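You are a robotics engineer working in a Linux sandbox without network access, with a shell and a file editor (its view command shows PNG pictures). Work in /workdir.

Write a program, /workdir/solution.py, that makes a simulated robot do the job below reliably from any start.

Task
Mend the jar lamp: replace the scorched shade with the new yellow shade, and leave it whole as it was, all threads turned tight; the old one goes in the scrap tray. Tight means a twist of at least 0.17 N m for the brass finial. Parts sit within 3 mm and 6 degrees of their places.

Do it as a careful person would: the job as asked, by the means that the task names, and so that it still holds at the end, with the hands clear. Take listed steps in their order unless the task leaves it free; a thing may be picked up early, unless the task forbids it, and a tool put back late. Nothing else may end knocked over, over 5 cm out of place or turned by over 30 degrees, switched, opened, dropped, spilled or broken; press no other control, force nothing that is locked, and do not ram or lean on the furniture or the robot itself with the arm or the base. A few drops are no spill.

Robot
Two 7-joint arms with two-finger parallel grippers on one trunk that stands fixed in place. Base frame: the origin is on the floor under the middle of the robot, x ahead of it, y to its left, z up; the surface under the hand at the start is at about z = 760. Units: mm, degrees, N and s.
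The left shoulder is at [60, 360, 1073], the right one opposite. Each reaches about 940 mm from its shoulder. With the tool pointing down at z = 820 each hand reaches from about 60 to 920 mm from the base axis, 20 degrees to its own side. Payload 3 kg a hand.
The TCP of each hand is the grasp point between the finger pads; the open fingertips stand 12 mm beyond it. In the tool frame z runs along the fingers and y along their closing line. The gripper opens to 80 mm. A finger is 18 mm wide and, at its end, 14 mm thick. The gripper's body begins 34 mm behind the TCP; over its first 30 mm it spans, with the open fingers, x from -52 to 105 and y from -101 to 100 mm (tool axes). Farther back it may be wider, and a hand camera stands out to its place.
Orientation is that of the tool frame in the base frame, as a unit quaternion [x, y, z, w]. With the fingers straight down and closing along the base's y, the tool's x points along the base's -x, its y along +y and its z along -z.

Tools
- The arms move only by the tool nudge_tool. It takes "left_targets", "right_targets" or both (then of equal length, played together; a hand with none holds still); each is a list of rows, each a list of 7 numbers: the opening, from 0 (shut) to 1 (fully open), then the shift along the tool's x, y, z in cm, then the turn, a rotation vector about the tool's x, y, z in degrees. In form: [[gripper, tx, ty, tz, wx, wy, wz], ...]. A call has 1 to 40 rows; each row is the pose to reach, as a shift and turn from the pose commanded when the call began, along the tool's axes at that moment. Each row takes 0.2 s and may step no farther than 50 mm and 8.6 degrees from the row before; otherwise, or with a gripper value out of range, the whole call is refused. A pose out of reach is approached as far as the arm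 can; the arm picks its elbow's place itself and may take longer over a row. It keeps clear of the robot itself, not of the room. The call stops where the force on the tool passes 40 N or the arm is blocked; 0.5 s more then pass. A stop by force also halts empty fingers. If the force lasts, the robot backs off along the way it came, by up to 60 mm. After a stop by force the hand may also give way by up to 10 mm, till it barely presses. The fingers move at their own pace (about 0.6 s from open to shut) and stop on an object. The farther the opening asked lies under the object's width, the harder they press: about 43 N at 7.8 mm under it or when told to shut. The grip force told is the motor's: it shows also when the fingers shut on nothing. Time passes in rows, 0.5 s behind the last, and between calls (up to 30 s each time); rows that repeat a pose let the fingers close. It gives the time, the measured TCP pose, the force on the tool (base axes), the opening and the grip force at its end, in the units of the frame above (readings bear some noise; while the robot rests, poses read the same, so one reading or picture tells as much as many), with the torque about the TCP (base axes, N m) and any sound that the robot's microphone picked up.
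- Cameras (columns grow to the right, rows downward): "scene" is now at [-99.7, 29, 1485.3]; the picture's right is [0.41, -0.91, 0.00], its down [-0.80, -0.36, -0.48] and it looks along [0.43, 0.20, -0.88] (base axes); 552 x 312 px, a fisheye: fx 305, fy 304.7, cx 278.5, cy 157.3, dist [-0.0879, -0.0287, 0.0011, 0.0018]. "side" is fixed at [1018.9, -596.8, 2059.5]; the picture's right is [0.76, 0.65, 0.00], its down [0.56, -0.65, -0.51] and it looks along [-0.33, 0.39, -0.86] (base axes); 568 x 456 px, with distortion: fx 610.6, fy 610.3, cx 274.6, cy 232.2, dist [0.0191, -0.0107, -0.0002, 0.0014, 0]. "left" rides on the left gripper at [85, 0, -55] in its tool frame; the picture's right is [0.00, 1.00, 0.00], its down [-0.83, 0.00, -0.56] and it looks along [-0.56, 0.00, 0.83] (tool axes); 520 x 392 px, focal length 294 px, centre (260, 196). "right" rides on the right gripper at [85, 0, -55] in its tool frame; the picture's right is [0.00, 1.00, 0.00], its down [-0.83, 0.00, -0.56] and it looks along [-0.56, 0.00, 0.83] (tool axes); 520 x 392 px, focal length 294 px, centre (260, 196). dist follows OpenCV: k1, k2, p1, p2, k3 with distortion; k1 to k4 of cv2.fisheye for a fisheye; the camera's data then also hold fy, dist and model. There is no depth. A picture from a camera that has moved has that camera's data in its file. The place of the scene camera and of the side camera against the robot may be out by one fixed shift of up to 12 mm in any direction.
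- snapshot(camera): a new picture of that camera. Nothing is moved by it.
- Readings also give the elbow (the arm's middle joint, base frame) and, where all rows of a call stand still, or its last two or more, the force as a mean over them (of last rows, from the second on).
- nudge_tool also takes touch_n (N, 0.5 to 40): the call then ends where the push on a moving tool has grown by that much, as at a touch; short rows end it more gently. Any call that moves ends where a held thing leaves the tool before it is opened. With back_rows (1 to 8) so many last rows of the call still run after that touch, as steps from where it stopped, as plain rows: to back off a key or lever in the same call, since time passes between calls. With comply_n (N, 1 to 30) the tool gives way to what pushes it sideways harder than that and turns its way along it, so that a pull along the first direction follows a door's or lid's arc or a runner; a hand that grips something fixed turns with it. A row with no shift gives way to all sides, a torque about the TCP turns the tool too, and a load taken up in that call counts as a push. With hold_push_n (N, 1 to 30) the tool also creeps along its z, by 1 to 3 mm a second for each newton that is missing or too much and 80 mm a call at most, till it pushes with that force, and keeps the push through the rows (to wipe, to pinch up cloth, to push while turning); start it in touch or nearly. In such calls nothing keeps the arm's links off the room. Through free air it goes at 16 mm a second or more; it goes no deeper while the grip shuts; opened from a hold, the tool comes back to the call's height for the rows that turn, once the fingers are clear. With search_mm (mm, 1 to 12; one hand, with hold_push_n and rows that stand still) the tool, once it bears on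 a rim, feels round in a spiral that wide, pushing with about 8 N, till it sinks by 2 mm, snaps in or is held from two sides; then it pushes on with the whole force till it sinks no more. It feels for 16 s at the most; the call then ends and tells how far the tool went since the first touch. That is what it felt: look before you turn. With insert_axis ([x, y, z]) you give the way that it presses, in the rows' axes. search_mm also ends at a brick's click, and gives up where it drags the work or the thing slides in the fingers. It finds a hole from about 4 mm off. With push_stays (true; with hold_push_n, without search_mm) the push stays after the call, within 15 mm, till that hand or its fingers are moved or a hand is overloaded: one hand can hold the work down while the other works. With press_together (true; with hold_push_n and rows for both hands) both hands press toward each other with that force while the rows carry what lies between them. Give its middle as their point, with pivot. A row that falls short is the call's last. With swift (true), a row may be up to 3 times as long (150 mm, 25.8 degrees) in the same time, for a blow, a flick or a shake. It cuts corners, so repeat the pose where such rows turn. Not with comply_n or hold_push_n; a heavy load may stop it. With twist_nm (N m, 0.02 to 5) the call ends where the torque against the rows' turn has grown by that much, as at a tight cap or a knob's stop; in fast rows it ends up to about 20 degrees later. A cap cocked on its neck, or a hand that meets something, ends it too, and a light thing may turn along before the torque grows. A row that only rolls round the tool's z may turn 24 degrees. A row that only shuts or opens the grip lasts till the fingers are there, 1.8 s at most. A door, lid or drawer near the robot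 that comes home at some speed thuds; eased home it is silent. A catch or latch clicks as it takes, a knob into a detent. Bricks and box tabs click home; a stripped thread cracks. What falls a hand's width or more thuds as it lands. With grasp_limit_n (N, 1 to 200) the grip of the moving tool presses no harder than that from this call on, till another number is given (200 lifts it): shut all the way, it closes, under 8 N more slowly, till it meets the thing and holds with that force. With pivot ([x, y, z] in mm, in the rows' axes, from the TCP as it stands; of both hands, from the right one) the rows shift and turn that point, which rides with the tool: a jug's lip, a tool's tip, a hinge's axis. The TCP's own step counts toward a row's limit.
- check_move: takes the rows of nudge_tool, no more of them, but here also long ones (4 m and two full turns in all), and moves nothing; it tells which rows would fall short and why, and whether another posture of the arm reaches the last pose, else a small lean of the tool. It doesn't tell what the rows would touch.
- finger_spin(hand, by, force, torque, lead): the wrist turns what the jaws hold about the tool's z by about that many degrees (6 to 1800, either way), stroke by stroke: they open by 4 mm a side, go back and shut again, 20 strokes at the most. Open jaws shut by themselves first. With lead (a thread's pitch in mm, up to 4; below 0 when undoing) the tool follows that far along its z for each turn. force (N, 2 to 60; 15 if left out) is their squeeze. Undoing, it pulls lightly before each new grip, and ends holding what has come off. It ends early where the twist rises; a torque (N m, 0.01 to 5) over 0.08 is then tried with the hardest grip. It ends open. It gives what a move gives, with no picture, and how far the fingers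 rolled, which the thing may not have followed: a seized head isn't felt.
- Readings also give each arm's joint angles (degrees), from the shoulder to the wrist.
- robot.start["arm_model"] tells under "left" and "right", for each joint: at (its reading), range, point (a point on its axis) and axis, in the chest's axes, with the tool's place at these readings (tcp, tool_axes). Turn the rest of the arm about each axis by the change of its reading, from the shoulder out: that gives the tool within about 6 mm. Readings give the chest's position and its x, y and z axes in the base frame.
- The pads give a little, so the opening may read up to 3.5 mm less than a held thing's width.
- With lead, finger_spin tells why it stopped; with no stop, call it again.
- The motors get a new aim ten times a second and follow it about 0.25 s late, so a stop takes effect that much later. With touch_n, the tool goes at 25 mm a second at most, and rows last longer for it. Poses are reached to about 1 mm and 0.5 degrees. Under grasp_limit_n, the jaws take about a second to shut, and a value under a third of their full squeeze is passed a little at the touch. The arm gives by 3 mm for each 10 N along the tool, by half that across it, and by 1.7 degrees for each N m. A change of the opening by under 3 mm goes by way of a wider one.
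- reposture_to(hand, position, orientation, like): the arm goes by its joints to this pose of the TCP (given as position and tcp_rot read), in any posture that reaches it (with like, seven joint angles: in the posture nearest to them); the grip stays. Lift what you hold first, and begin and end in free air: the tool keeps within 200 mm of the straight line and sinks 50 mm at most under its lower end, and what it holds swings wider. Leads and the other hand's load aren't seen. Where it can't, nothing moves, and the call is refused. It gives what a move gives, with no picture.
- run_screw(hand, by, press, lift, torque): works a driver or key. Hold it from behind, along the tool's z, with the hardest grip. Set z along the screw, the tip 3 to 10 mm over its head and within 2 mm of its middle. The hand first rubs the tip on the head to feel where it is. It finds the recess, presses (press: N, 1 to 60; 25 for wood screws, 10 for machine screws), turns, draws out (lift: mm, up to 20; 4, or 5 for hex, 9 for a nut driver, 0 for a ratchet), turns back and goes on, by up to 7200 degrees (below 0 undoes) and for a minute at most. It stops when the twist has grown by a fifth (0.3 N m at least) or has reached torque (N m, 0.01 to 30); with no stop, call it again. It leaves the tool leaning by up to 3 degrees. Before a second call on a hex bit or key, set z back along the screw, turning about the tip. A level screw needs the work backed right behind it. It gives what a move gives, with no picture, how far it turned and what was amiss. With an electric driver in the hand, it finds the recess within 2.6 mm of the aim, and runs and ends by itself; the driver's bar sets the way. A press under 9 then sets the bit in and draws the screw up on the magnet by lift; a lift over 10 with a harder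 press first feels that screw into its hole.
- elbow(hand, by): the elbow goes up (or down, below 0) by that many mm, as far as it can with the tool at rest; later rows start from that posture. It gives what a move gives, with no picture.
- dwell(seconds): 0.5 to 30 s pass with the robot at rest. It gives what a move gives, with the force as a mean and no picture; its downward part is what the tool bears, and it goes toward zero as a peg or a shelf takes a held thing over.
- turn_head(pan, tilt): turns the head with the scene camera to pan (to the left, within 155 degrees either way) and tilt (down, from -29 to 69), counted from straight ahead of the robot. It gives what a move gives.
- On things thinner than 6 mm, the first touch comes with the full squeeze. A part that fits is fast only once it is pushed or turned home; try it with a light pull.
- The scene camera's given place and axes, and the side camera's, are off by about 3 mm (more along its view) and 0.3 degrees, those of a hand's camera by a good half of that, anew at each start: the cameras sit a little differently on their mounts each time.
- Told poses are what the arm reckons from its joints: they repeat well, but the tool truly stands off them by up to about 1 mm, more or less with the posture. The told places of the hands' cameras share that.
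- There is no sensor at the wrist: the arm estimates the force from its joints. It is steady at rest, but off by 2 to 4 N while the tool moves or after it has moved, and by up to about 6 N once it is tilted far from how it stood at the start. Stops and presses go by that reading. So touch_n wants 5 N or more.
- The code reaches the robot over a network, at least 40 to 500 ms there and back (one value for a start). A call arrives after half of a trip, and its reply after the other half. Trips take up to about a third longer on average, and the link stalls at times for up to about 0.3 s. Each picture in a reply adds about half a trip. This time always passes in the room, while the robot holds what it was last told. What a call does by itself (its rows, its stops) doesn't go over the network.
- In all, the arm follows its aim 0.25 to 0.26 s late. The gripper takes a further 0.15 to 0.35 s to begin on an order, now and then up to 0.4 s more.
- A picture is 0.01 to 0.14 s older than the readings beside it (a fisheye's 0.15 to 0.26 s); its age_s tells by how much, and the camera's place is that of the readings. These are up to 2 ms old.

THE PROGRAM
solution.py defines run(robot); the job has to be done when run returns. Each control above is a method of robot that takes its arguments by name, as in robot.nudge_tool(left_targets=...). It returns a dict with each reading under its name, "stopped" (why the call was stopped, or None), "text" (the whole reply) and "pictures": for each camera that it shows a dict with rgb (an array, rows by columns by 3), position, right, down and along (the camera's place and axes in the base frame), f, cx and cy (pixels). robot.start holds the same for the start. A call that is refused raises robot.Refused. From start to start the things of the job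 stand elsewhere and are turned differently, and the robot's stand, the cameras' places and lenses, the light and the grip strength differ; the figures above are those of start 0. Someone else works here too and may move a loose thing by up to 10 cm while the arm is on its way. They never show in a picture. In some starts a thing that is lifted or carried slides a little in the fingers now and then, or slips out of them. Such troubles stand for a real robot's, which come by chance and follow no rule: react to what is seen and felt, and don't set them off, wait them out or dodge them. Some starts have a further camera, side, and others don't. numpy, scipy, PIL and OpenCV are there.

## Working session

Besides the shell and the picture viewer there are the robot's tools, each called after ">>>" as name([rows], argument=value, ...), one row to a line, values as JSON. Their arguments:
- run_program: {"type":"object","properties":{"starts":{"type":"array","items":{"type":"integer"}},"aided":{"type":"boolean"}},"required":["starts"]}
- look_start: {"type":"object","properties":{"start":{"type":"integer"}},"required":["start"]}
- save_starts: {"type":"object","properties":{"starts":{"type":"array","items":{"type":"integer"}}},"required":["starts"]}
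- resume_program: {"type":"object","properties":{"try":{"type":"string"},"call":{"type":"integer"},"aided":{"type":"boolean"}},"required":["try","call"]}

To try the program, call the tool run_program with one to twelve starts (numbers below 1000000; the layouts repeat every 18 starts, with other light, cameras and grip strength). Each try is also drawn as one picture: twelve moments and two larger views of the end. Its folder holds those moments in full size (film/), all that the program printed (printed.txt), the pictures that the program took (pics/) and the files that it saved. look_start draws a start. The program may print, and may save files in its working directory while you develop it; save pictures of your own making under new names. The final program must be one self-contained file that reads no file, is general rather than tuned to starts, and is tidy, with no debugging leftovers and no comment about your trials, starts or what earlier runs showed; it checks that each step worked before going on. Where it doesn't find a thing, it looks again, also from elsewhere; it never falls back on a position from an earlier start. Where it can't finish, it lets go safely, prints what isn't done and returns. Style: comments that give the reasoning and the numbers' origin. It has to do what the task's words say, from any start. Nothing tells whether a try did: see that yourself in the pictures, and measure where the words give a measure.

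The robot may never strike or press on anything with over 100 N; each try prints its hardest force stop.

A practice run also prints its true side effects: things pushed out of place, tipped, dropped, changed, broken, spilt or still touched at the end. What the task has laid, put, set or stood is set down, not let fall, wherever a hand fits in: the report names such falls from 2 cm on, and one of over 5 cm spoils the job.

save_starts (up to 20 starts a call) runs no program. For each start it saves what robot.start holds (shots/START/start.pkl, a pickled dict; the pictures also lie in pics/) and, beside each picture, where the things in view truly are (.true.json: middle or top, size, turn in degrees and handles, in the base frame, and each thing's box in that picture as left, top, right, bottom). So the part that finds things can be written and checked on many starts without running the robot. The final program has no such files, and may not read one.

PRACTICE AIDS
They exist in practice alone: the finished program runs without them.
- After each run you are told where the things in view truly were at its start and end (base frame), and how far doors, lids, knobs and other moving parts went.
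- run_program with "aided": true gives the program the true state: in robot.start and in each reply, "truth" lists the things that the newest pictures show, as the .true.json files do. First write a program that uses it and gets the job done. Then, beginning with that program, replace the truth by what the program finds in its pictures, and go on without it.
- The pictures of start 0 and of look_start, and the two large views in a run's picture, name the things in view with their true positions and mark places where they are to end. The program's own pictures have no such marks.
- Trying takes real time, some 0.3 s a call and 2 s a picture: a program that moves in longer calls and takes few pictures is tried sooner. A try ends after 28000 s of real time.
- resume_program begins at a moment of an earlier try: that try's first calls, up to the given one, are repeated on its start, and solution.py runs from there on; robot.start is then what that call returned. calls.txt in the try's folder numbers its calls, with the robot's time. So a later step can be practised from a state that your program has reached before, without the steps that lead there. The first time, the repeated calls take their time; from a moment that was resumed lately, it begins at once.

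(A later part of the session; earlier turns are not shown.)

>>> run_program(starts=[0,12], aided=true)

```text
start 0: the program ran to its end; ended at 200 s after 152 calls; force stops 8, the hardest at 52 N; side effects: rp old is still touched; rp finial is still touched; picture: runs/017_start0/film.png
truly, at the start (base frame, mm): blue jar lamp middle [601.0, -41.0, 849.0], turned -105.0 degrees; yellow shade middle [648.0, 373.0, 805.0], turned -134.0 degrees; brass finial middle [601.0, -41.0, 944.0], turned -105.0 degrees; scorched shade middle [601.0, -41.0, 890.0], turned -105.0 degrees; scrap tray top [611.0, -317.0, 764.0], turned -84.0 degrees; scrap tray middle [611.0, -317.0, 780.0], turned -84.0 degrees
truly, at the end (base frame, mm): blue jar lamp middle [537.0, 189.0, 851.0], turned 172.0 degrees; yellow shade middle [648.0, 373.0, 805.0], turned -134.0 degrees; brass finial middle [533.0, 186.0, 952.0], turned 170.0 degrees; scorched shade middle [538.0, 189.0, 893.0], turned 10.0 degrees; scrap tray top [611.0, -317.0, 764.0], turned -84.0 degrees; tucking tool middle [836.0, 219.0, 765.0], turned -65.0 degrees; double-sided tape roll middle [850.0, 420.0, 766.0], turned -90.0 degrees
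truly, parts that move: peg lever turns from 0 (shut) to 15 (open) degrees: -0 at the start, -0 to -0 on the way, -0 at the end; peg lever turns from 0 (shut) to 15 (open) degrees: 7.3 at the start, 7.3 to 7.3 on the way, 7.3 at the end; peg lever turns from 0 (shut) to 15 (open) degrees: 7.3 at the start, 7.3 to 7.3 on the way, 7.3 at the end; peg lever turns from 0 (shut) to 15 (open) degrees: -0 at the start, -0 to -0 on the way, -0 at the end
Done: find the lamp, the yellow shade and the tray.
Setback: the lamp is not as it was a moment ago.
Setback: the right hand was stopped: stopped in row 5 (right hand): the force on the tool passed its limit at 42 N (the readings are from after the stop); the commanded pose is now the measured one.
Setback: the right hand was stopped: stopped in row 2 (right hand): the force on the tool passed its limit at 44 N (the readings are from after the stop); the commanded pose is now the measured one.
Setback: the right hand was stopped: stopped in row 2 (right hand): the force on the tool passed its limit at 52 N (the readings are from after the stop); the commanded pose is now the measured one.
Setback: the right hand was stopped: stopped in row 2 (right hand): the force on the tool passed its limit at 47 N (the readings are from after the stop); the commanded pose is now the measured one.
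Setback: the right hand was stopped: stopped in row 2 (right hand): the force on the tool passed its limit at 46 N (the readings are from after the stop); the commanded pose is now the measured one.
Stopped, as the right hand was stopped: stopped in row 2 (right hand): the force on the tool passed its limit at 46 N (the readings are from after the stop); the commanded pose is now the measured one. Not done: take the finial off; put the scorched shade in the tray; seat the yellow shade on the lamp; screw the finial on tight; check the lamp.
Setback: the right hand was stopped: stopped in row 2 (right hand): the force on the tool passed its limit at 51 N (the readings are from after the stop); the commanded pose is now the measured one.
Setback: the right hand was stopped: stopped in row 2 (right hand): the force on the tool passed its limit at 46 N (the readings are from after the stop); the commanded pose is now the measured one.
Setback: the right hand was stopped: stopped in row 2 (right hand): the force on the tool passed its limit at 51 N (the readings are from after the stop); the commanded pose is now the measured one.
The hands could not be cleared, as the right hand was stopped: stopped in row 2 (right hand): the force on the tool passed its limit at 51 N (the readings are from after the stop); the commanded pose is now the measured one.
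calls 152 views 22 t 200.2

start 12: the program ran to its end; ended at 516 s after 315 calls; force stops 0; side effects: none; picture: runs/017_start12/film.png
truly, at the start (base frame, mm): blue jar lamp middle [773.0, -45.0, 849.0], turned -135.0 degrees; yellow shade middle [702.0, 234.0, 805.0], turned -24.0 degrees; brass finial middle [773.0, -45.0, 944.0], turned -135.0 degrees; scorched shade middle [773.0, -45.0, 890.0], turned -135.0 degrees; scrap tray top [694.0, -358.0, 764.0], turned -90.0 degrees; scrap tray middle [694.0, -358.0, 780.0], turned -90.0 degrees
truly, at the end (base frame, mm): blue jar lamp middle [770.0, -45.0, 849.0], turned -133.0 degrees; yellow shade middle [770.0, -45.0, 890.0], turned -139.0 degrees; brass finial middle [683.0, -188.0, 773.0], turned 117.0 degrees; scorched shade middle [697.0, -358.0, 809.0], turned -165.0 degrees; scrap tray top [694.0, -358.0, 764.0], turned -90.0 degrees
truly, parts that move: peg lever turns from 0 (shut) to 15 (open) degrees: 7.3 at the start, 7.3 to 7.3 on the way, 7.3 at the end; peg lever turns from 0 (shut) to 15 (open) degrees: 7.3 at the start, 7.3 to 7.3 on the way, 7.3 at the end; peg lever turns from 0 (shut) to 15 (open) degrees: -0 at the start, -0 to -0 on the way, -0 at the end; peg lever turns from 0 (shut) to 15 (open) degrees: -0 at the start, -0 to -0 on the way, -0 at the end; peg lever turns from 0 (shut) to 15 (open) degrees: -0 at the start, -0 to 7.3 on the way, -0 at the end; peg lever turns from 0 (shut) to 15 (open) degrees: -0 at the start, -0 to -0 on the way, -0 at the end; peg lever turns from 0 (shut) to 15 (open) degrees: -0 at the start, -0 to -0 on the way, -0 at the end; peg lever turns from 0 (shut) to 15 (open) degrees: -0 at the start, -0 to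 -0 on the way, -0 at the end
Done: find the lamp, the yellow shade and the tray.
Setback: the lamp is not as it was a moment ago.
Done: take the finial off.
Done: put the scorched shade in the tray.
Done: seat the yellow shade on the lamp.
Setback: the finial has been moved.
Stopped, as the finial lies on its side. Not done: screw the finial on tight; check the lamp.
calls 315 views 54 t 515.5
```

```bash
cd /workdir; cut -c1-250 runs/017_start0/log.txt | head -190
```

```text
[   0.0]       TRUTH blue jar lamp ([601.0, -41.0, 849.0], -105.0, 0)
[   0.0]       TRUTH yellow shade ([648.0, 373.0, 805.0], -134.0, 0)
[   0.0]       TRUTH brass finial ([601.0, -41.0, 944.0], -105.0, 0)
[   0.0]       TRUTH scorched shade ([601.0, -41.0, 890.0], -105.0, 0)
[   0.0]       TRUTH scrap tray ([611.0, -317.0, 780.0], -84.0, 0)
[   0.0] >> survey
[   1.4] #1 l 4 rows (1.0,2.4,-3.0,-12.0,0.0,0.0,0.0)  -> (450.6,209.9,1270.1) yaw -0.0 tilt 0.2 F (0.0,-0.1,0.4) Tz 0.02 w 80.0 0.0 j7 17.4 
[   2.5] #3 snapshot left view 0
[   2.5]     find_shades 0.71 (602.2,-42.0,934.8) yaw 105.4 tilt 0.0 | 0.06 (925.8,683.1,929.2) yaw 26.5 tilt 0.0 | -0.08 (879.3,679.9,935.7) yaw 58.4 tilt 0.0 (0.9s)
[   2.5]     find_shades 0.74 (647.7,372.9,852.5) yaw 73.9 tilt 0.0 | 0.74 (647.7,372.9,852.6) yaw 74.2 tilt 0.0 | 0.35 (986.4,-448.2,838.7) yaw 80.0 tilt 0.0 (0.8s)
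[   2.5]     find_tray 0.39 (1056.9,460.7,799.5) yaw 13.5 tilt 0.0 | 0.38 (1056.6,460.6,799.6) yaw 13.7 tilt 0.0 | 0.37 (765.1,570.6,797.7) yaw 4.0 tilt 0.0 (0.8s)
[   6.7] #4 r 5 rows (1.0,5.8,4.5,-14.4,0.0,0.0,0.0)  -> (450.1,-209.3,1269.5) yaw 0.0 tilt 0.1 F (0.0,-1.3,1.8) Tz -0.08 w 80.0 0.2 j7 17.1 
[   7.7] #6 snapshot right view 1
[   7.7]     find_shades 0.64 (601.1,-43.1,941.1) yaw 103.8 tilt 0.0 | 0.27 (985.1,-145.7,931.6) yaw 45.5 tilt 0.0 | 0.19 (957.4,-126.8,950.9) yaw 22.8 tilt 0.0 (0.9s)
[   7.7]     find_shades 0.24 (966.5,-106.9,844.9) yaw 102.2 tilt 0.0 | 0.05 (599.6,-44.6,856.7) yaw 33.6 tilt 0.0 | -0.11 (1023.5,-288.3,851.9) yaw 49.8 tilt 0.0 (0.7s)
[   7.7]     find_tray 0.71 (609.9,-318.1,806.5) yaw 5.9 tilt 0.0 | 0.71 (609.9,-318.1,806.5) yaw 5.9 tilt 0.0 | 0.71 (609.9,-318.1,806.5) yaw 5.9 tilt 0.0 (0.7s)
[   7.7] >> take_finial_off
[   7.7] >> inspect right scorched shade
[  11.9] #7 l 6 rows (1.0,3.0,19.0,7.0,0.0,0.0,0.0)  -> (419.4,400.1,1199.8) yaw -0.1 tilt 0.2 F (-0.1,-0.3,0.3) Tz 0.23 w 80.0 0.0 j7 -2.6 
[  14.3] #8 r 9 rows (1.0,-15.2,16.8,25.4,0.0,0.0,0.0)  -> (602.0,-42.0,1015.7) yaw -0.1 tilt 0.2 F (-1.5,-2.3,1.2) Tz 0.02 w 80.0 0.1 j7 34.6 
[  15.1] #9 r 1 rows (1.0,-0.0,0.0,2.1,-0.1,-0.1,-0.1)  -> (601.9,-42.0,994.6) yaw 0.0 tilt 0.0 F (-0.9,-1.2,0.9) Tz 0.1 w 80.0 0.1 j7 34.9 
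[  16.1] #11 snapshot right view 2
[  16.1] >> spot_shade  scorched shade
[  16.1]     settle_shade 0.79 (601.6,-41.7,937.7) yaw 104.8 tilt 0.2 (0.1s)
[  16.1]     rim_yellowness -0.20 (0.0s)
[  16.1] >> calibrate right scorched shade
[  18.2] #12 r 6 rows (1.0,0.0,0.0,0.0,0.0,0.0,44.6)  -> (602.2,-42.2,994.2) yaw -44.7 tilt 0.1 F (-0.3,-0.3,1.8) Tz 0.07 w 80.0 0.1 j7 78.0 
[  19.3] #14 snapshot right view 3
[  19.3]     settle_shade 0.72 (601.5,-41.7,937.6) yaw 104.9 tilt 0.0 (0.1s)
[  23.5] #15 r 17 rows (1.0,0.0,-0.0,-0.0,0.1,-0.1,-119.9)  -> (602.3,-42.4,995.2) yaw 75.7 tilt 0.1 F (-0.6,-1.6,2.8) Tz -0.02 w 80.0 0.1 j7 -38.4 
[  24.6] #17 snapshot right view 4
[  24.6]     settle_shade 0.79 (601.5,-41.0,937.8) yaw 105.1 tilt 0.0 (0.1s)
[  28.8] #18 r 17 rows (1.0,-0.0,0.0,0.1,-0.1,-0.2,-119.9)  -> (602.0,-42.0,994.5) yaw -164.4 tilt 0.2 F (-0.2,0.2,1.4) Tz 0.01 w 80.0 0.0 j7 -152.1 
[  29.8] #20 snapshot right view 5
[  29.8]     settle_shade 0.79 (600.9,-40.9,937.9) yaw 105.1 tilt 0.0 (0.1s)
[  29.8] >> correct_mount   
[  29.8]     mount (-0.35,0.23,-2.77)
[  31.1] #22 snapshot right view 6
[  31.1]     finial_gap -0.19 (0.0s)
[  31.1] >> unscrew right
[  31.1] >> grip_head right scorched shade 
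[  32.4] #23 r 1 rows (0.6,0.0,0.0,0.0,0.0,0.0,0.0)  -> (602.0,-41.8,994.6) yaw -164.6 tilt 0.1 F (0.5,0.2,2.1) Tz 0.04 w 46.0 0.1 j7 -151.9 
[  37.4] #24 r 22 rows (0.6,-0.0,-0.0,0.9,-0.0,0.2,160.2)  -> (601.5,-41.8,985.6) yaw 35.2 tilt 0.2 F (0.0,-1.1,1.3) Tz 0.0 w 46.0 0.2 j7 0.8 
[  40.6] #25 r 13 rows (0.6,-0.0,0.1,0.5,0.2,0.0,94.7)  -> (601.2,-40.6,980.6) yaw -59.8 tilt 0.3 F (-0.1,-0.2,1.8) Tz -0.02 w 46.0 0.1 j7 92.5 
[  40.6] >> watch_lamp right scorched shade
[  41.6] #27 snapshot right view 7
[  41.6]     settle_shade 0.70 (601.2,-41.1,934.8) yaw 105.2 tilt 0.0 (0.1s)
[  41.6]     finial_gap 0.96 (0.0s)
[  42.7] #28 r 1 rows (0.6,-0.0,-0.0,0.1,-0.3,0.0,-0.3)  -> (601.4,-41.7,979.3) yaw -59.1 tilt 0.3 F (-0.4,0.6,0.9) Tz 0.1 w 46.0 0.0 j7 91.8 
[  44.5] #29 r 6 rows (0.6,0.1,0.0,2.8,0.3,-0.0,0.4) {'touch_n': 6.0} -> (601.4,-41.0,950.6) yaw -59.6 tilt 0.1 F (-0.1,-1.4,0.4) Tz 0.08 w 46.0 0.0 j7 92.6 
[  44.5] >> watch_lamp right scorched shade
[  45.5] #31 snapshot right view 8
[  45.5]     settle_shade 0.69 (601.4,-41.0,935.1) yaw 105.0 tilt 0.0 (0.1s)
[  45.5]     finial_gap 1.06 (0.0s)
[  46.6] #32 r 1 rows (0.6,-0.0,0.0,-0.1,0.1,-0.1,-0.3)  -> (601.4,-41.0,950.9) yaw -59.7 tilt 0.1 F (0.1,-1.2,0.2) Tz 0.07 w 46.0 0.2 j7 92.6 
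[  48.4] #34 r 1 rows (0.6,-0.0,0.0,-0.1,0.1,-0.1,-0.3)  -> (601.5,-40.7,951.7) yaw -59.1 tilt 0.6 F (-0.1,-1.1,0.0) Tz -0.02 w 46.0 0.0 j7 92.5 
[  50.2] #36 r 1 rows (0.6,-0.0,-0.0,0.0,-0.4,0.5,0.4)  -> (601.7,-41.0,952.1) yaw -59.7 tilt 0.3 F (0.1,-0.6,0.1) Tz 0.03 w 46.0 0.1 j7 92.6 
[  53.0] #38 r 1 rows (0.0,0.0,0.0,0.0,0.0,0.0,0.0)  -> (601.5,-41.0,951.9) yaw -59.7 tilt 0.3 F (0.1,-1.1,0.0) Tz 0.0 w 23.8 43.4 j7 92.6 
[  54.4] #39 r 4 rows (0.0,0.0,0.0,0.0,0.0,0.0,0.0) {'hold_push_n': 18.23, 'push_stays': True} -> (601.6,-40.9,951.8) yaw -59.6 tilt 0.3 F (-2.9,-3.6,17.9) Tz -0.01 w 23.8 42.8 j7 92.6 
[  56.1] #40 r 6 rows (0.0,0.0,0.0,0.0,0.0,0.0,-24.0) {'hold_push_n': 18.23} -> (601.7,-40.9,951.9) yaw -35.7 tilt 0.4 F (-2.6,-5.3,18.0) Tz 0.11 w 23.8 43.3 j7 69.7 
[  56.1]       TRUTH blue jar lamp ([602.0, -41.0, 849.0], -105.0, 0)
[  56.1]       TRUTH brass finial ([602.0, -41.0, 944.0], -81.0, 0)
[  56.1]       TRUTH scorched shade ([602.0, -41.0, 890.0], -105.0, 0)
[  56.1] >> watch_lamp right scorched shade
[  57.2] #42 snapshot right view 9
[  57.2]     settle_shade 0.75 (601.5,-40.8,935.0) yaw 105.2 tilt 0.0 (0.1s)
[  57.2]     finial_gap 1.16 (0.0s)
[  60.2] #43 r 11 rows (0.0,0.0,0.0,0.0,0.0,0.0,-246.0)  -> (601.8,-40.3,952.4) yaw -149.9 tilt 0.2 F (-5.7,-5.1,22.5) Tz 0.06 w 23.8 43.4 j7 -161.0 
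[  60.2]       TRUTH blue jar lamp ([602.0, -41.0, 850.0], -105.0, 0)
[  60.2]       TRUTH brass finial ([602.0, -40.0, 945.0], 165.0, 0)
[  60.2] >> grip_head right scorched shade 
[  62.3] #44 r 1 rows (0.6,0.0,0.0,0.0,0.0,0.0,0.0)  -> (601.4,-40.8,952.3) yaw -149.9 tilt 0.2 F (-0.6,-0.9,1.5) Tz 0.01 w 45.8 0.0 j7 -161.0 
[  62.3]       TRUTH blue jar lamp ([602.0, -41.0, 849.0], -105.0, 0)
[  62.3]       TRUTH brass finial ([602.0, -41.0, 945.0], 165.0, 0)
[  65.2] #45 r 12 rows (0.6,0.0,0.0,0.0,0.0,0.0,269.6)  -> (601.0,-41.1,942.2) yaw -59.9 tilt 0.4 F (0.4,-0.2,0.3) Tz -0.08 w 45.8 0.0 j7 91.9 
[  65.2]       TRUTH scorched shade ([601.0, -40.0, 890.0], 94.0, 0)
[  65.2] >> watch_lamp right scorched shade
[  66.3] #47 snapshot right view 10
[  66.3]     settle_shade 0.37 (600.5,-40.2,934.8) yaw 104.0 tilt 0.0 (0.1s)
[  66.3]     finial_gap 1.95 (0.0s)
[  66.3] !! watch_lamp Setback the lamp is not as it was a moment ago
[  66.3] !! grip_head Setback the lamp is not as it was a moment ago
[  66.3] !! unscrew Setback the lamp is not as it was a moment ago
[  66.3] !! take_finial_off Setback the lamp is not as it was a moment ago
[  66.3] >> put_down
[  68.2] #48 r 5 rows (0.6,0.0,0.0,-7.3,0.0,0.0,0.0)  -> (601.4,-40.6,1015.5) yaw -59.3 tilt 0.5 F (0.1,-1.4,3.0) Tz 0.01 w 45.8 0.0 j7 90.9 
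[  68.2] >> take_finial_off
[  68.2] >> inspect right scorched shade
[  68.9] #49 r 1 rows (0.6,-0.0,-0.0,2.1,0.3,-0.3,-0.0)  -> (601.1,-40.6,995.4) yaw -59.3 tilt 0.2 F (0.0,-2.1,1.8) Tz 0.14 w 45.8 0.0 j7 91.4 
[  70.0] #51 snapshot right view 11
[  70.0] >> spot_shade  scorched shade
[  70.0]     settle_shade 0.31 (601.5,-41.3,935.2) yaw 104.3 tilt 1.2 (0.1s)
[  70.0]     find_shades 0.66 (601.6,-41.3,934.2) yaw 62.8 tilt 0.0 | 0.26 (588.6,-47.4,933.6) yaw 55.0 tilt 0.0 | 0.17 (772.1,-23.4,934.1) yaw 1.6 tilt 0.0 (0.7s)
[  70.0]     rim_yellowness -0.20 (0.0s)
[  70.0]     finial_gap 2.00 (0.0s)
[  70.0] >> unscrew right
[  70.0] >> grip_head right scorched shade 
[  71.7] #52 r 1 rows (0.6,-0.1,0.0,1.3,-0.3,0.0,0.2)  -> (601.9,-42.0,981.6) yaw -59.3 tilt 0.3 F (-0.2,-0.7,2.1) Tz 0.09 w 45.8 0.0 j7 91.4 
[  71.7] >> watch_lamp right scorched shade
[  72.8] #54 snapshot right view 12
[  72.8]     settle_shade 0.69 (600.5,-40.5,935.1) yaw 63.4 tilt 0.0 (0.1s)
[  72.8]     finial_gap 2.41 (0.0s)
[  73.8] #55 r 1 rows (0.6,0.2,-0.0,0.1,-0.3,0.0,0.1)  -> (600.4,-40.0,981.0) yaw -59.3 tilt 0.4 F (0.9,-1.5,1.9) Tz 0.05 w 45.8 0.1 j7 91.7 
[  75.6] #56 r 6 rows (0.6,-0.0,-0.0,2.8,0.4,0.2,0.1) {'touch_n': 6.0} -> (599.8,-40.9,952.3) yaw -59.8 tilt 0.4 F (-0.3,-0.3,2.7) Tz 0.02 w 45.8 0.0 j7 92.3 
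[  75.6] >> watch_lamp right scorched shade
[  76.7] #58 snapshot right view 13
[  76.7]     settle_shade 0.66 (600.4,-40.1,935.2) yaw 63.6 tilt 0.0 (0.1s)
[  76.7]     finial_gap 2.19 (0.0s)
[  77.7] #59 r 1 rows (0.6,0.0,0.1,-0.0,-0.2,0.1,-0.5)  -> (601.2,-40.0,952.5) yaw -59.3 tilt 0.5 F (-0.5,-0.4,1.6) Tz 0.1 w 45.8 0.2 j7 91.3 
[  79.5] #61 r 1 rows (0.6,0.0,-0.1,-0.0,-0.2,-0.4,0.0)  -> (599.9,-39.7,953.1) yaw -59.3 tilt 0.4 F (-0.4,-0.7,1.0) Tz -0.04 w 45.8 0.0 j7 91.9 
[  81.3] #63 r 1 rows (0.6,-0.0,0.0,-0.0,0.3,0.2,0.0)  -> (599.9,-39.9,952.7) yaw -59.3 tilt 0.4 F (-0.8,-0.4,0.7) Tz -0.03 w 45.8 0.0 j7 91.9 
[  84.1] #65 r 1 rows (0.0,0.0,0.0,0.0,0.0,0.0,0.0)  -> (600.3,-39.7,952.8) yaw -59.3 tilt 0.3 F (1.2,1.0,1.5) Tz 0.0 w 23.8 42.8 j7 91.9 
[  84.1]       TRUTH blue jar lamp ([601.0, -41.0, 850.0], -105.0, 0)
[  84.1]       TRUTH brass finial ([601.0, -41.0, 945.0], 165.0, 0)
[  84.1]       TRUTH scorched shade ([600.0, -40.0, 890.0], 94.0, 0)
[  87.1] #66 r 12 rows (0.0,0.0,0.0,0.0,0.0,0.0,-270.0)  -> (600.9,-38.9,953.8) yaw -149.0 tilt 0.2 F (0.9,-0.7,2.9) Tz -0.04 w 23.8 42.9 j7 -162.9 
[  87.1]       TRUTH blue jar lamp ([600.0, -40.0, 850.0], -103.0, 0)
[  87.1]       TRUTH brass finial ([600.0, -40.0, 946.0], 75.0, 0)
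[  87.1]       TRUTH scorched shade ([599.0, -39.0, 890.0], 96.0, 0)
[  87.1] >> grip_head right scorched shade 
[  88.2] #67 r 1 rows (0.6,0.0,0.0,0.0,0.0,0.0,0.0)  -> (600.3,-40.6,953.0) yaw -149.0 tilt 0.3 F (-1.6,-1.8,1.2) Tz 0.03 w 45.8 0.1 j7 -163.0 
[  88.2]       TRUTH blue jar lamp ([601.0, -39.0, 849.0], -103.0, 0)
[  88.2]       TRUTH brass finial ([601.0, -39.0, 946.0], 75.0, 0)
[  88.2]       TRUTH scorched shade ([601.0, -38.0, 890.0], 96.0, 0)
[  91.2] #68 r 12 rows (0.6,0.0,0.0,0.0,0.0,0.0,270.4)  -> (600.9,-40.4,952.6) yaw -59.8 tilt 0.3 F (0.2,-0.4,1.4) Tz 0.05 w 45.8 0.1 j7 91.8 
[  91.2] >> watch_lamp right scorched shade
[  92.3] #70 snapshot right view 14
[  92.3]     settle_shade 0.53 (600.5,-38.7,935.0) yaw 63.7 tilt 0.0 (0.1s)
[  92.3]     finial_gap 2.98 (0.0s)
[  93.3] #71 r 1 rows (0.6,0.2,0.0,-0.1,0.1,-0.3,-0.1)  -> (599.9,-38.5,953.7) yaw -59.7 tilt 0.2 F (-0.9,0.0,1.6) Tz 0.01 w 45.8 0.0 j7 92.4 
[  95.3] #73 r 1 rows (0.6,-0.0,0.0,0.0,-0.0,0.2,-0.5)  -> (600.0,-38.6,953.6) yaw -59.3 tilt 0.3 F (-0.7,-0.3,1.7) Tz 0.01 w 45.8 0.1 j7 91.9 
[  97.1] #75 r 1 rows (0.6,-0.0,0.0,0.0,0.0,0.3,-0.1)  -> (601.4,-38.9,953.9) yaw -58.9 tilt 0.1 F (0.1,-0.2,1.9) Tz 0.12 w 45.8 0.1 j7 91.1 
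[  99.9] #77 r 1 rows (0.0,0.0,0.0,0.0,0.0,0.0,0.0)  -> (601.1,-39.2,953.8) yaw -58.9 tilt 0.1 F (-1.2,-1.4,1.9) Tz 0.05 w 23.8 43.6 j7 91.2 
[  99.9]       TRUTH blue jar lamp ([601.0, -39.0, 850.0], -103.0, 0)
[ 102.9] #78 r 12 rows (0.0,0.0,0.0,0.0,0.0,0.0,-270.0)  -> (601.1,-39.4,954.4) yaw -148.8 tilt 0.0 F (-0.7,-3.0,3.6) Tz -0.1 w 23.8 43.1 j7 -163.4 
[ 102.9]       TRUTH blue jar lamp ([601.0, -39.0, 849.0], -103.0, 0)
[ 102.9]       TRUTH brass finial ([601.0, -39.0, 947.0], -15.0, 0)
[ 102.9] >> grip_head right scorched shade 
[ 104.0] #79 r 1 rows (0.6,0.0,0.0,0.0,0.0,0.0,0.0)  -> (601.3,-39.2,953.3) yaw -148.8 tilt 0.0 F (0.3,-1.3,0.9) Tz -0.01 w 45.8 0.0 j7 -163.3 
[ 107.0] #80 r 12 rows (0.6,0.0,0.0,0.0,0.0,0.0,270.6)  -> (601.6,-39.0,952.9) yaw -60.3 tilt 0.3 F (0.4,-0.2,1.2) Tz 0.05 w 45.8 0.1 j7 92.1 
[ 107.0] >> watch_lamp right scorched shade
[ 108.1] #82 snapshot right view 15
[ 108.1]     settle_shade 0.52 (600.9,-38.6,934.8) yaw 63.7 tilt 0.0 (0.1s)
[ 108.1]     finial_gap 3.80 (0.0s)
[ 109.1] #83 r 1 rows (0.6,0.1,-0.0,-0.1,-0.0,-0.3,-0.3)  -> (600.8,-38.0,954.2) yaw -59.1 tilt 0.3 F (-0.1,-0.9,0.2) Tz 0.01 w 45.8 0.1 j7 91.6 
[ 111.1] #85 r 1 rows (0.6,-0.1,-0.0,0.0,-0.1,0.2,0.2)  -> (600.5,-39.5,954.5) yaw -59.6 tilt 0.3 F (0.5,-2.0,-0.4) Tz -0.11 w 45.8 0.1 j7 91.5 
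[ 112.9] #87 r 1 rows (0.6,0.0,0.1,0.0,-0.1,-0.1,-0.2)  -> (601.0,-38.5,954.0) yaw -59.4 tilt 0.1 F (0.4,-1.4,-0.5) Tz -0.04 w 45.8 0.2 j7 91.5 
[ 115.7] #89 r 1 rows (0.0,0.0,0.0,0.0,0.0,0.0,0.0)  -> (600.7,-38.7,954.1) yaw -59.4 tilt 0.1 F (-1.8,-2.8,-0.3) Tz -0.09 w 23.8 43.4 j7 91.5 
[ 115.7]       TRUTH blue jar lamp ([601.0, -39.0, 850.0], -103.0, 0)
[ 118.6] #90 r 12 rows (0.0,0.0,0.0,0.0,0.0,0.0,-270.0)  -> (601.8,-38.8,955.3) yaw -149.1 tilt 0.2 F (-1.4,-2.0,3.8) Tz 0.09 w 23.8 43.1 j7 -163.3 
[ 118.6]       TRUTH blue jar lamp ([602.0, -39.0, 849.0], -102.0, 0)
[ 118.6]       TRUTH brass finial ([602.0, -39.0, 947.0], -104.0, 0)
[ 118.6]       TRUTH scorched shade ([601.0, -38.0, 890.0], 97.0, 0)
[ 118.6] >> grip_head right scorched shade 
[ 119.8] #91 r 1 rows (0.6,0.0,0.0,0.0,0.0,0.0,0.0)  -> (601.3,-38.0,953.9) yaw -149.1 tilt 0.3 F (0.1,-0.6,0.9) Tz 0.0 w 45.8 0.1 j7 -163.1 
[ 122.8] #92 r 12 rows (0.6,0.0,0.0,0.0,0.0,0.0,270.1)  -> (601.6,-38.8,953.6) yaw -60.1 tilt 0.4 F (0.8,-1.8,0.6) Tz -0.04 w 45.8 0.0 j7 92.2 
[ 122.8] >> watch_lamp right scorched shade
[ 123.9] #94 snapshot right view 16
[ 123.9]     settle_shade 0.54 (601.2,-38.3,935.1) yaw 64.5 tilt 0.0 (0.1s)
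[ 123.9]     finial_gap 4.63 (0.0s)
[ 124.9] #95 r 1 rows (0.6,0.0,-0.0,-0.2,0.4,0.0,-0.2)  -> (601.4,-38.5,955.1) yaw -59.0 tilt 0.2 F (0.6,-1.6,1.3) Tz -0.14 w 45.8 0.1 j7 91.1 
[ 126.7] #97 r 1 rows (0.6,0.0,-0.0,0.0,-0.1,0.1,0.3)  -> (601.1,-37.7,955.3) yaw -59.5 tilt 0.1 F (0.4,-1.1,0.5) Tz 0.08 w 45.8 0.1 j7 91.7 
[ 128.6] #99 r 1 rows (0.6,-0.1,-0.0,0.0,-0.1,0.1,-0.2)  -> (600.5,-39.0,955.7) yaw -59.5 tilt 0.1 F (0.6,-0.8,-0.1) Tz 0.07 w 45.8 0.1 j7 91.6 
[ 131.0] #101 r 1 rows (0.0,0.0,0.0,0.0,0.0,0.0,0.0)  -> (600.8,-38.7,955.5) yaw -59.1 tilt 0.1 F (2.4,0.1,0.1) Tz -0.03 w 23.8 43.0 j7 91.2 
[ 131.0]       TRUTH blue jar lamp ([601.0, -39.0, 850.0], -102.0, 0)
[ 131.0]       TRUTH brass finial ([601.0, -39.0, 947.0], -104.0, 0)
[ 134.0] #102 r 12 rows (0.0,0.0,0.0,0.0,0.0,0.0,-270.0)  -> (601.6,-38.5,956.3) yaw -148.8 tilt 0.0 F (2.2,-1.6,2.5) Tz -0.07 w 23.8 42.9 j7 -163.2 
[ 134.0]       TRUTH brass finial ([601.0, -39.0, 948.0], 166.0, 0)
[ 134.0] >> grip_head right scorched shade 
[ 135.6] #103 r 1 rows (0.6,0.0,0.0,0.0,0.0,0.0,0.0)  -> (600.8,-38.8,955.1) yaw -149.3 tilt 0.1 F (-0.6,0.5,0.8) Tz 0.08 w 45.8 0.0 j7 -162.8 
[ 135.6]       TRUTH blue jar lamp ([601.0, -39.0, 849.0], -102.0, 0)
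[ 138.5] #104 r 12 rows (0.6,0.0,0.0,0.0,0.0,0.0,270.0)  -> (600.7,-38.6,954.8) yaw -59.6 tilt 0.3 F (-0.6,0.2,1.0) Tz 0.01 w 45.8 0.0 j7 91.7 
[ 138.5] >> watch_lamp right scorched shade
[ 139.6] #106 snapshot right view 17
[ 139.6]     settle_shade 0.55 (601.2,-38.2,934.9) yaw 64.6 tilt 0.0 (0.1s)
[ 139.6]     finial_gap 5.38 (0.0s)
[ 140.6] #107 r 1 rows (0.6,0.1,0.1,-0.1,0.1,-0.3,0.2)  -> (600.4,-38.1,956.0) yaw -59.7 tilt 0.2 F (0.0,-0.7,1.9) Tz -0.07 w 45.8 0.0 j7 92.2 
[ 142.5] #109 r 1 rows (0.6,-0.0,0.1,0.0,-0.0,0.2,-0.3)  -> (601.5,-38.0,955.9) yaw -59.1 tilt 0.3 F (-0.4,-0.4,1.6) Tz -0.05 w 45.8 0.1 j7 91.6 
[ 144.3] #111 r 1 rows (0.6,-0.0,-0.0,0.0,0.0,0.3,0.2)  -> (601.6,-38.1,955.9) yaw -59.1 tilt 0.3 F (0.5,-0.2,1.8) Tz -0.03 w 45.8 0.0 j7 91.2 
[ 147.1] #113 r 1 rows (0.0,0.0,0.0,0.0,0.0,0.0,0.0)  -> (601.2,-38.3,955.8) yaw -59.1 tilt 0.3 F (-1.4,-0.5,1.5) Tz -0.06 w 23.8 43.1 j7 91.2 
[ 147.1]       TRUTH blue jar lamp ([602.0, -39.0, 850.0], -102.0, 0)
[ 147.1]       TRUTH brass finial ([602.0, -39.0, 948.0], 166.0, 0)
[ 147.1]       TRUTH scorched shade ([602.0, -38.0, 890.0], 97.0, 0)
[ 150.1] #114 r 12 rows (0.0,0.0,0.0,0.0,0.0,0.0,-270.0)  -> (601.9,-38.8,956.6) yaw -149.3 tilt 0.2 F (1.6,-2.7,2.1) Tz -0.09 w 23.8 43.1 j7 -163.3 
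[ 150.1]       TRUTH brass finial ([601.0, -39.0, 949.0], 75.0, 0)
[ 150.1]       TRUTH scorched shade ([601.0, -38.0, 890.0], 97.0, 0)
[ 150.1] >> grip_head right scorched shade 
[ 151.2] #115 r 1 rows (0.6,0.0,0.0,0.0,0.0,0.0,0.0)  -> (601.7,-38.4,955.6) yaw -149.3 tilt 0.5 F (-0.8,-1.6,1.2) Tz 0.01 w 45.8 0.2 j7 -163.6 
[ 151.2]       TRUTH blue jar lamp ([602.0, -39.0, 849.0], -102.0, 0)
[ 151.2]       TRUTH brass finial ([602.0, -39.0, 949.0], 76.0, 0)
```

View /workdir/runs/017_start0/film.png

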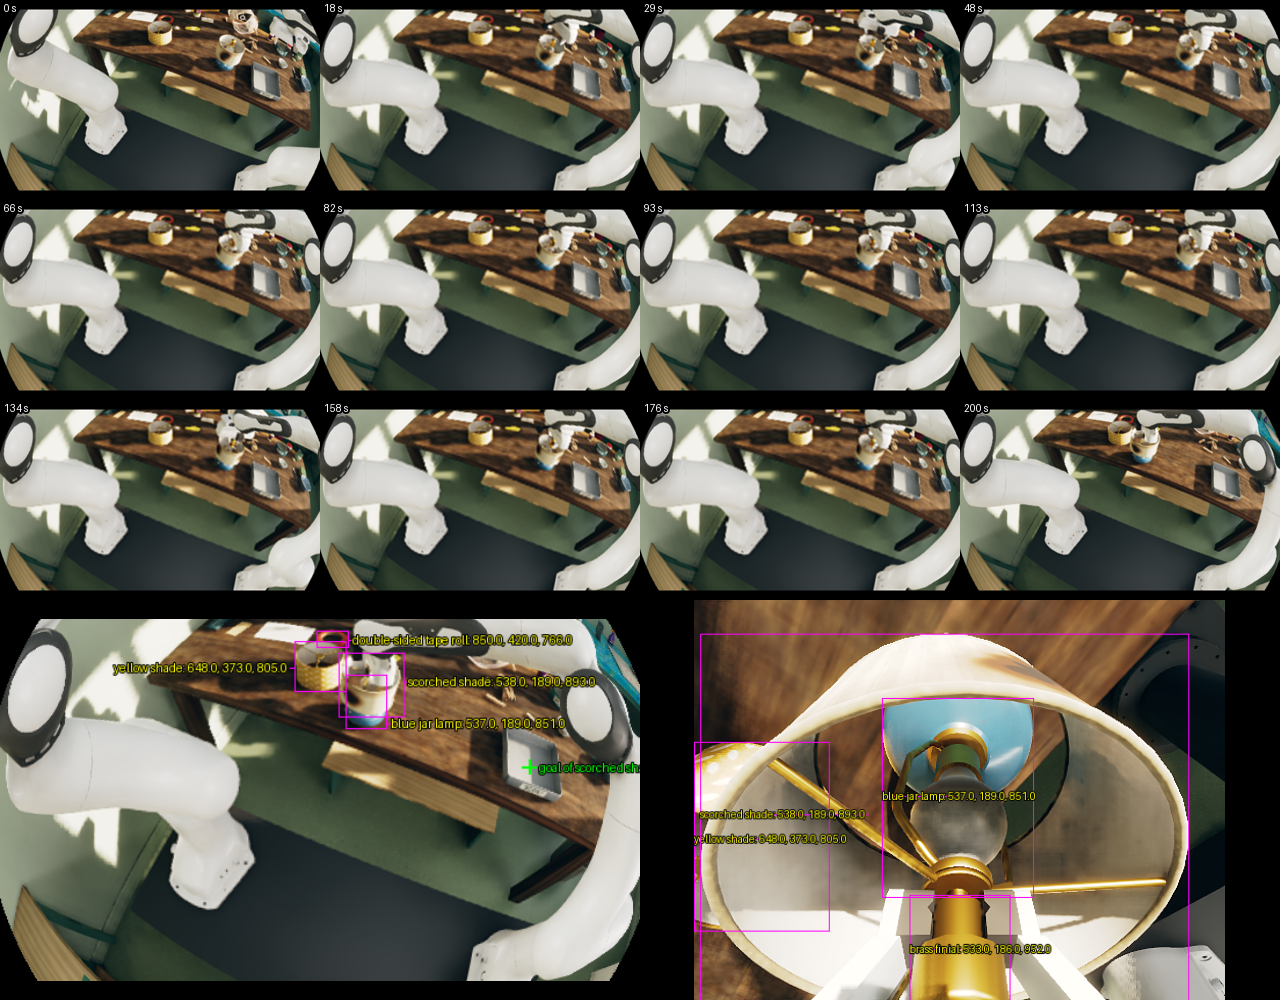

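```bash
cd /workdir && cut -c1-220 runs/017_start0/log.txt | sed -n 191,250p; echo ==========; grep -n "stand_finial" runs/017_start12/log.txt | head -2
```

```text
[ 151.2]       TRUTH scorched shade ([602.0, -38.0, 890.0], 97.0, 0)
[ 154.2] #116 r 12 rows (0.6,0.0,0.0,0.0,0.0,0.0,270.0)  -> (601.4,-39.0,955.6) yaw -59.9 tilt 0.3 F (-0.8,-2.2,0.2) Tz 0.01 w 45.8 0.0 j7 91.8 
[ 154.2] >> watch_lamp right scorched shade
[ 155.3] #118 snapshot right view 18
[ 155.3]     settle_shade 0.55 (601.4,-38.2,934.9) yaw 64.7 tilt 0.0 (0.1s)
[ 155.3]     finial_gap 6.11 (0.0s)
[ 156.3] #119 r 1 rows (0.6,0.0,0.0,-0.1,-0.0,-0.3,-0.1)  -> (601.8,-38.5,956.1) yaw -59.3 tilt 0.3 F (0.2,-1.7,-0.4) Tz -0.01 w 45.8 0.0 j7 91.2 
[ 158.2] #121 r 1 rows (0.6,0.0,-0.0,-0.0,-0.0,-0.3,-0.1)  -> (601.5,-37.7,956.3) yaw -59.3 tilt 0.3 F (0.3,-1.0,-0.3) Tz 0.1 w 45.8 0.1 j7 91.8 
[ 160.0] #123 r 1 rows (0.6,-0.1,-0.0,-0.0,-0.1,0.2,-0.1)  -> (601.0,-38.9,956.6) yaw -59.3 tilt 0.2 F (0.0,-0.6,-0.1) Tz -0.08 w 45.8 0.1 j7 91.7 
[ 162.8] #125 r 1 rows (0.0,0.0,0.0,0.0,0.0,0.0,0.0)  -> (601.2,-38.7,956.4) yaw -59.3 tilt 0.3 F (0.3,0.3,1.0) Tz -0.05 w 23.8 42.6 j7 91.7 
[ 162.8]       TRUTH brass finial ([601.0, -39.0, 949.0], 76.0, 0)
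[ 162.8]       TRUTH scorched shade ([601.0, -38.0, 890.0], 97.0, 0)
[ 165.7] #126 r 12 rows (0.0,0.0,0.0,0.0,0.0,0.0,-270.0)  -> (601.9,-38.7,957.3) yaw -148.9 tilt 0.2 F (-0.2,-1.8,5.2) Tz -0.13 w 23.8 43.0 j7 -164.0 
[ 165.7]       TRUTH blue jar lamp ([602.0, -39.0, 849.0], -101.0, 0)
[ 165.7]       TRUTH brass finial ([602.0, -39.0, 950.0], -14.0, 0)
[ 165.7]       TRUTH scorched shade ([602.0, -38.0, 890.0], 97.0, 0)
[ 165.7] >> comes_off right
[ 167.1] #127 r 4 rows (0.0,0.0,-0.0,-0.7,0.0,-0.0,0.0)  -> (601.2,-38.8,959.0) yaw -149.1 tilt 0.2 F (-0.3,-0.3,-9.8) Tz -0.04 w 23.8 42.9 j7 -163.9 
[ 167.1]       TRUTH blue jar lamp ([601.0, -39.0, 851.0], -102.0, 0)
[ 167.1]       TRUTH brass finial ([601.0, -39.0, 952.0], -14.0, 0)
[ 167.1]       TRUTH scorched shade ([601.0, -38.0, 892.0], 97.0, 0)
[ 168.2]       TRUTH blue jar lamp ([601.0, -39.0, 852.0], -102.0, 0)
[ 168.2] #129 snapshot right view 19
[ 168.2]     settle_shade 0.67 (601.3,-38.4,937.2) yaw 65.5 tilt 0.2 (0.1s)
[ 169.4] #130 r 2 rows (0.0,0.0,0.0,0.2,0.1,-0.1,-0.3)  -> (601.6,-38.6,957.6) yaw -149.1 tilt 0.2 F (-0.6,-0.4,-10.1) Tz -0.04 w 23.8 43.0 j7 -163.7 
[ 169.4]       TRUTH blue jar lamp ([601.0, -39.0, 850.0], -102.0, 0)
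[ 169.4]       TRUTH brass finial ([601.0, -39.0, 950.0], -14.0, 0)
[ 169.4]       TRUTH scorched shade ([601.0, -38.0, 890.0], 97.0, 0)
[ 169.4] >> grip_head right scorched shade 
[ 171.8] #131 r 1 rows (0.6,0.0,0.0,0.0,0.0,0.0,0.0)  -> (601.9,-38.4,957.4) yaw -149.0 tilt 0.2 F (0.4,-0.2,1.2) Tz 0.07 w 45.8 0.1 j7 -163.8 
[ 171.8]       TRUTH blue jar lamp ([602.0, -39.0, 849.0], -101.0, 0)
[ 171.8]       TRUTH brass finial ([602.0, -39.0, 950.0], -14.0, 0)
[ 171.8]       TRUTH scorched shade ([602.0, -38.0, 890.0], 97.0, 0)
[ 174.8] #132 r 12 rows (0.6,0.0,0.0,0.0,0.0,0.0,270.3)  -> (601.4,-38.2,961.5) yaw -59.7 tilt 0.3 F (-0.4,-0.3,1.1) Tz 0.01 w 45.8 0.1 j7 91.9 
[ 174.8] >> watch_lamp right scorched shade
[ 175.9] #134 snapshot right view 20
[ 175.9]     settle_shade 0.57 (601.4,-38.1,935.0) yaw 65.0 tilt 0.0 (0.1s)
[ 175.9]     finial_gap 6.83 (0.0s)
[ 176.9] #135 r 1 rows (0.6,0.0,0.0,0.4,-0.1,-0.1,0.1)  -> (601.3,-38.0,956.9) yaw -59.2 tilt 0.1 F (-0.5,-1.2,1.6) Tz 0.0 w 45.8 0.1 j7 91.4 
[ 179.9] #137 r 1 rows (0.0,0.0,0.0,0.0,0.0,0.0,0.0)  -> (601.2,-38.0,957.2) yaw -59.2 tilt 0.1 F (-1.2,-1.5,1.0) Tz 0.0 w 23.8 42.6 j7 91.4 
[ 182.8] #138 r 12 rows (0.0,0.0,0.0,0.0,0.0,0.0,-270.0)  -> (602.2,-38.3,958.1) yaw -149.0 tilt 0.1 F (0.2,-0.9,1.0) Tz 0.02 w 23.8 42.6 j7 -163.8 
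[ 182.8]       TRUTH brass finial ([602.0, -39.0, 950.0], -104.0, 0)
[ 182.8] >> comes_off right
[ 184.2] #139 r 4 rows (0.0,0.0,0.0,-0.7,0.0,0.0,0.0)  -> (601.4,-37.8,959.6) yaw -149.3 tilt 0.3 F (-0.6,-0.1,-12.1) Tz -0.01 w 23.8 43.3 j7 -163.8 
[ 184.2]       TRUTH blue jar lamp ([601.0, -38.0, 851.0], -101.0, 0)
[ 184.2]       TRUTH brass finial ([601.0, -38.0, 952.0], -104.0, 0)
[ 184.2]       TRUTH scorched shade ([601.0, -37.0, 892.0], 97.0, 0)
[ 185.3]       TRUTH blue jar lamp ([601.0, -38.0, 852.0], -101.0, 0)
[ 185.3]       TRUTH brass finial ([601.0, -38.0, 953.0], -104.0, 0)
[ 185.3] #141 snapshot right view 21
[ 185.3]     settle_shade 0.69 (601.3,-37.5,936.9) yaw 66.0 tilt 0.4 (0.1s)
[ 186.7] #142 r 3 rows (0.0,-0.0,-0.0,-0.8,-0.0,-0.0,0.0)  -> (601.8,-38.0,971.7) yaw -149.3 tilt 0.1 F (-0.3,-1.3,-11.9) Tz -0.11 w 23.8 43.4 j7 -164.4 
[ 186.7]       TRUTH blue jar lamp ([601.0, -39.0, 863.0], -101.0, 0)
[ 186.7]       TRUTH brass finial ([601.0, -38.0, 964.0], -104.0, 0)
[ 186.7]       TRUTH scorched shade ([601.0, -37.0, 904.0], 97.0, 0)
[ 186.7] >> stand_finial right
[ 186.7] >> free_spot finial   
[ 186.7]     spot (525.0,180.0,760.0)
[ 187.7] #143 r 2 rows (0.0,-0.0,-0.0,-4.3,0.0,-0.0,0.0)  -> (600.9,-38.6,1015.0) yaw -149.3 tilt 0.3 F (-0.5,-1.0,-10.1) Tz -0.02 w 23.8 43.2 j7 -166.4 
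[ 187.7]       TRUTH blue jar lamp ([601.0, -40.0, 906.0], -101.0, 0)
==========
267:[ 245.9] >> stand_finial right
```

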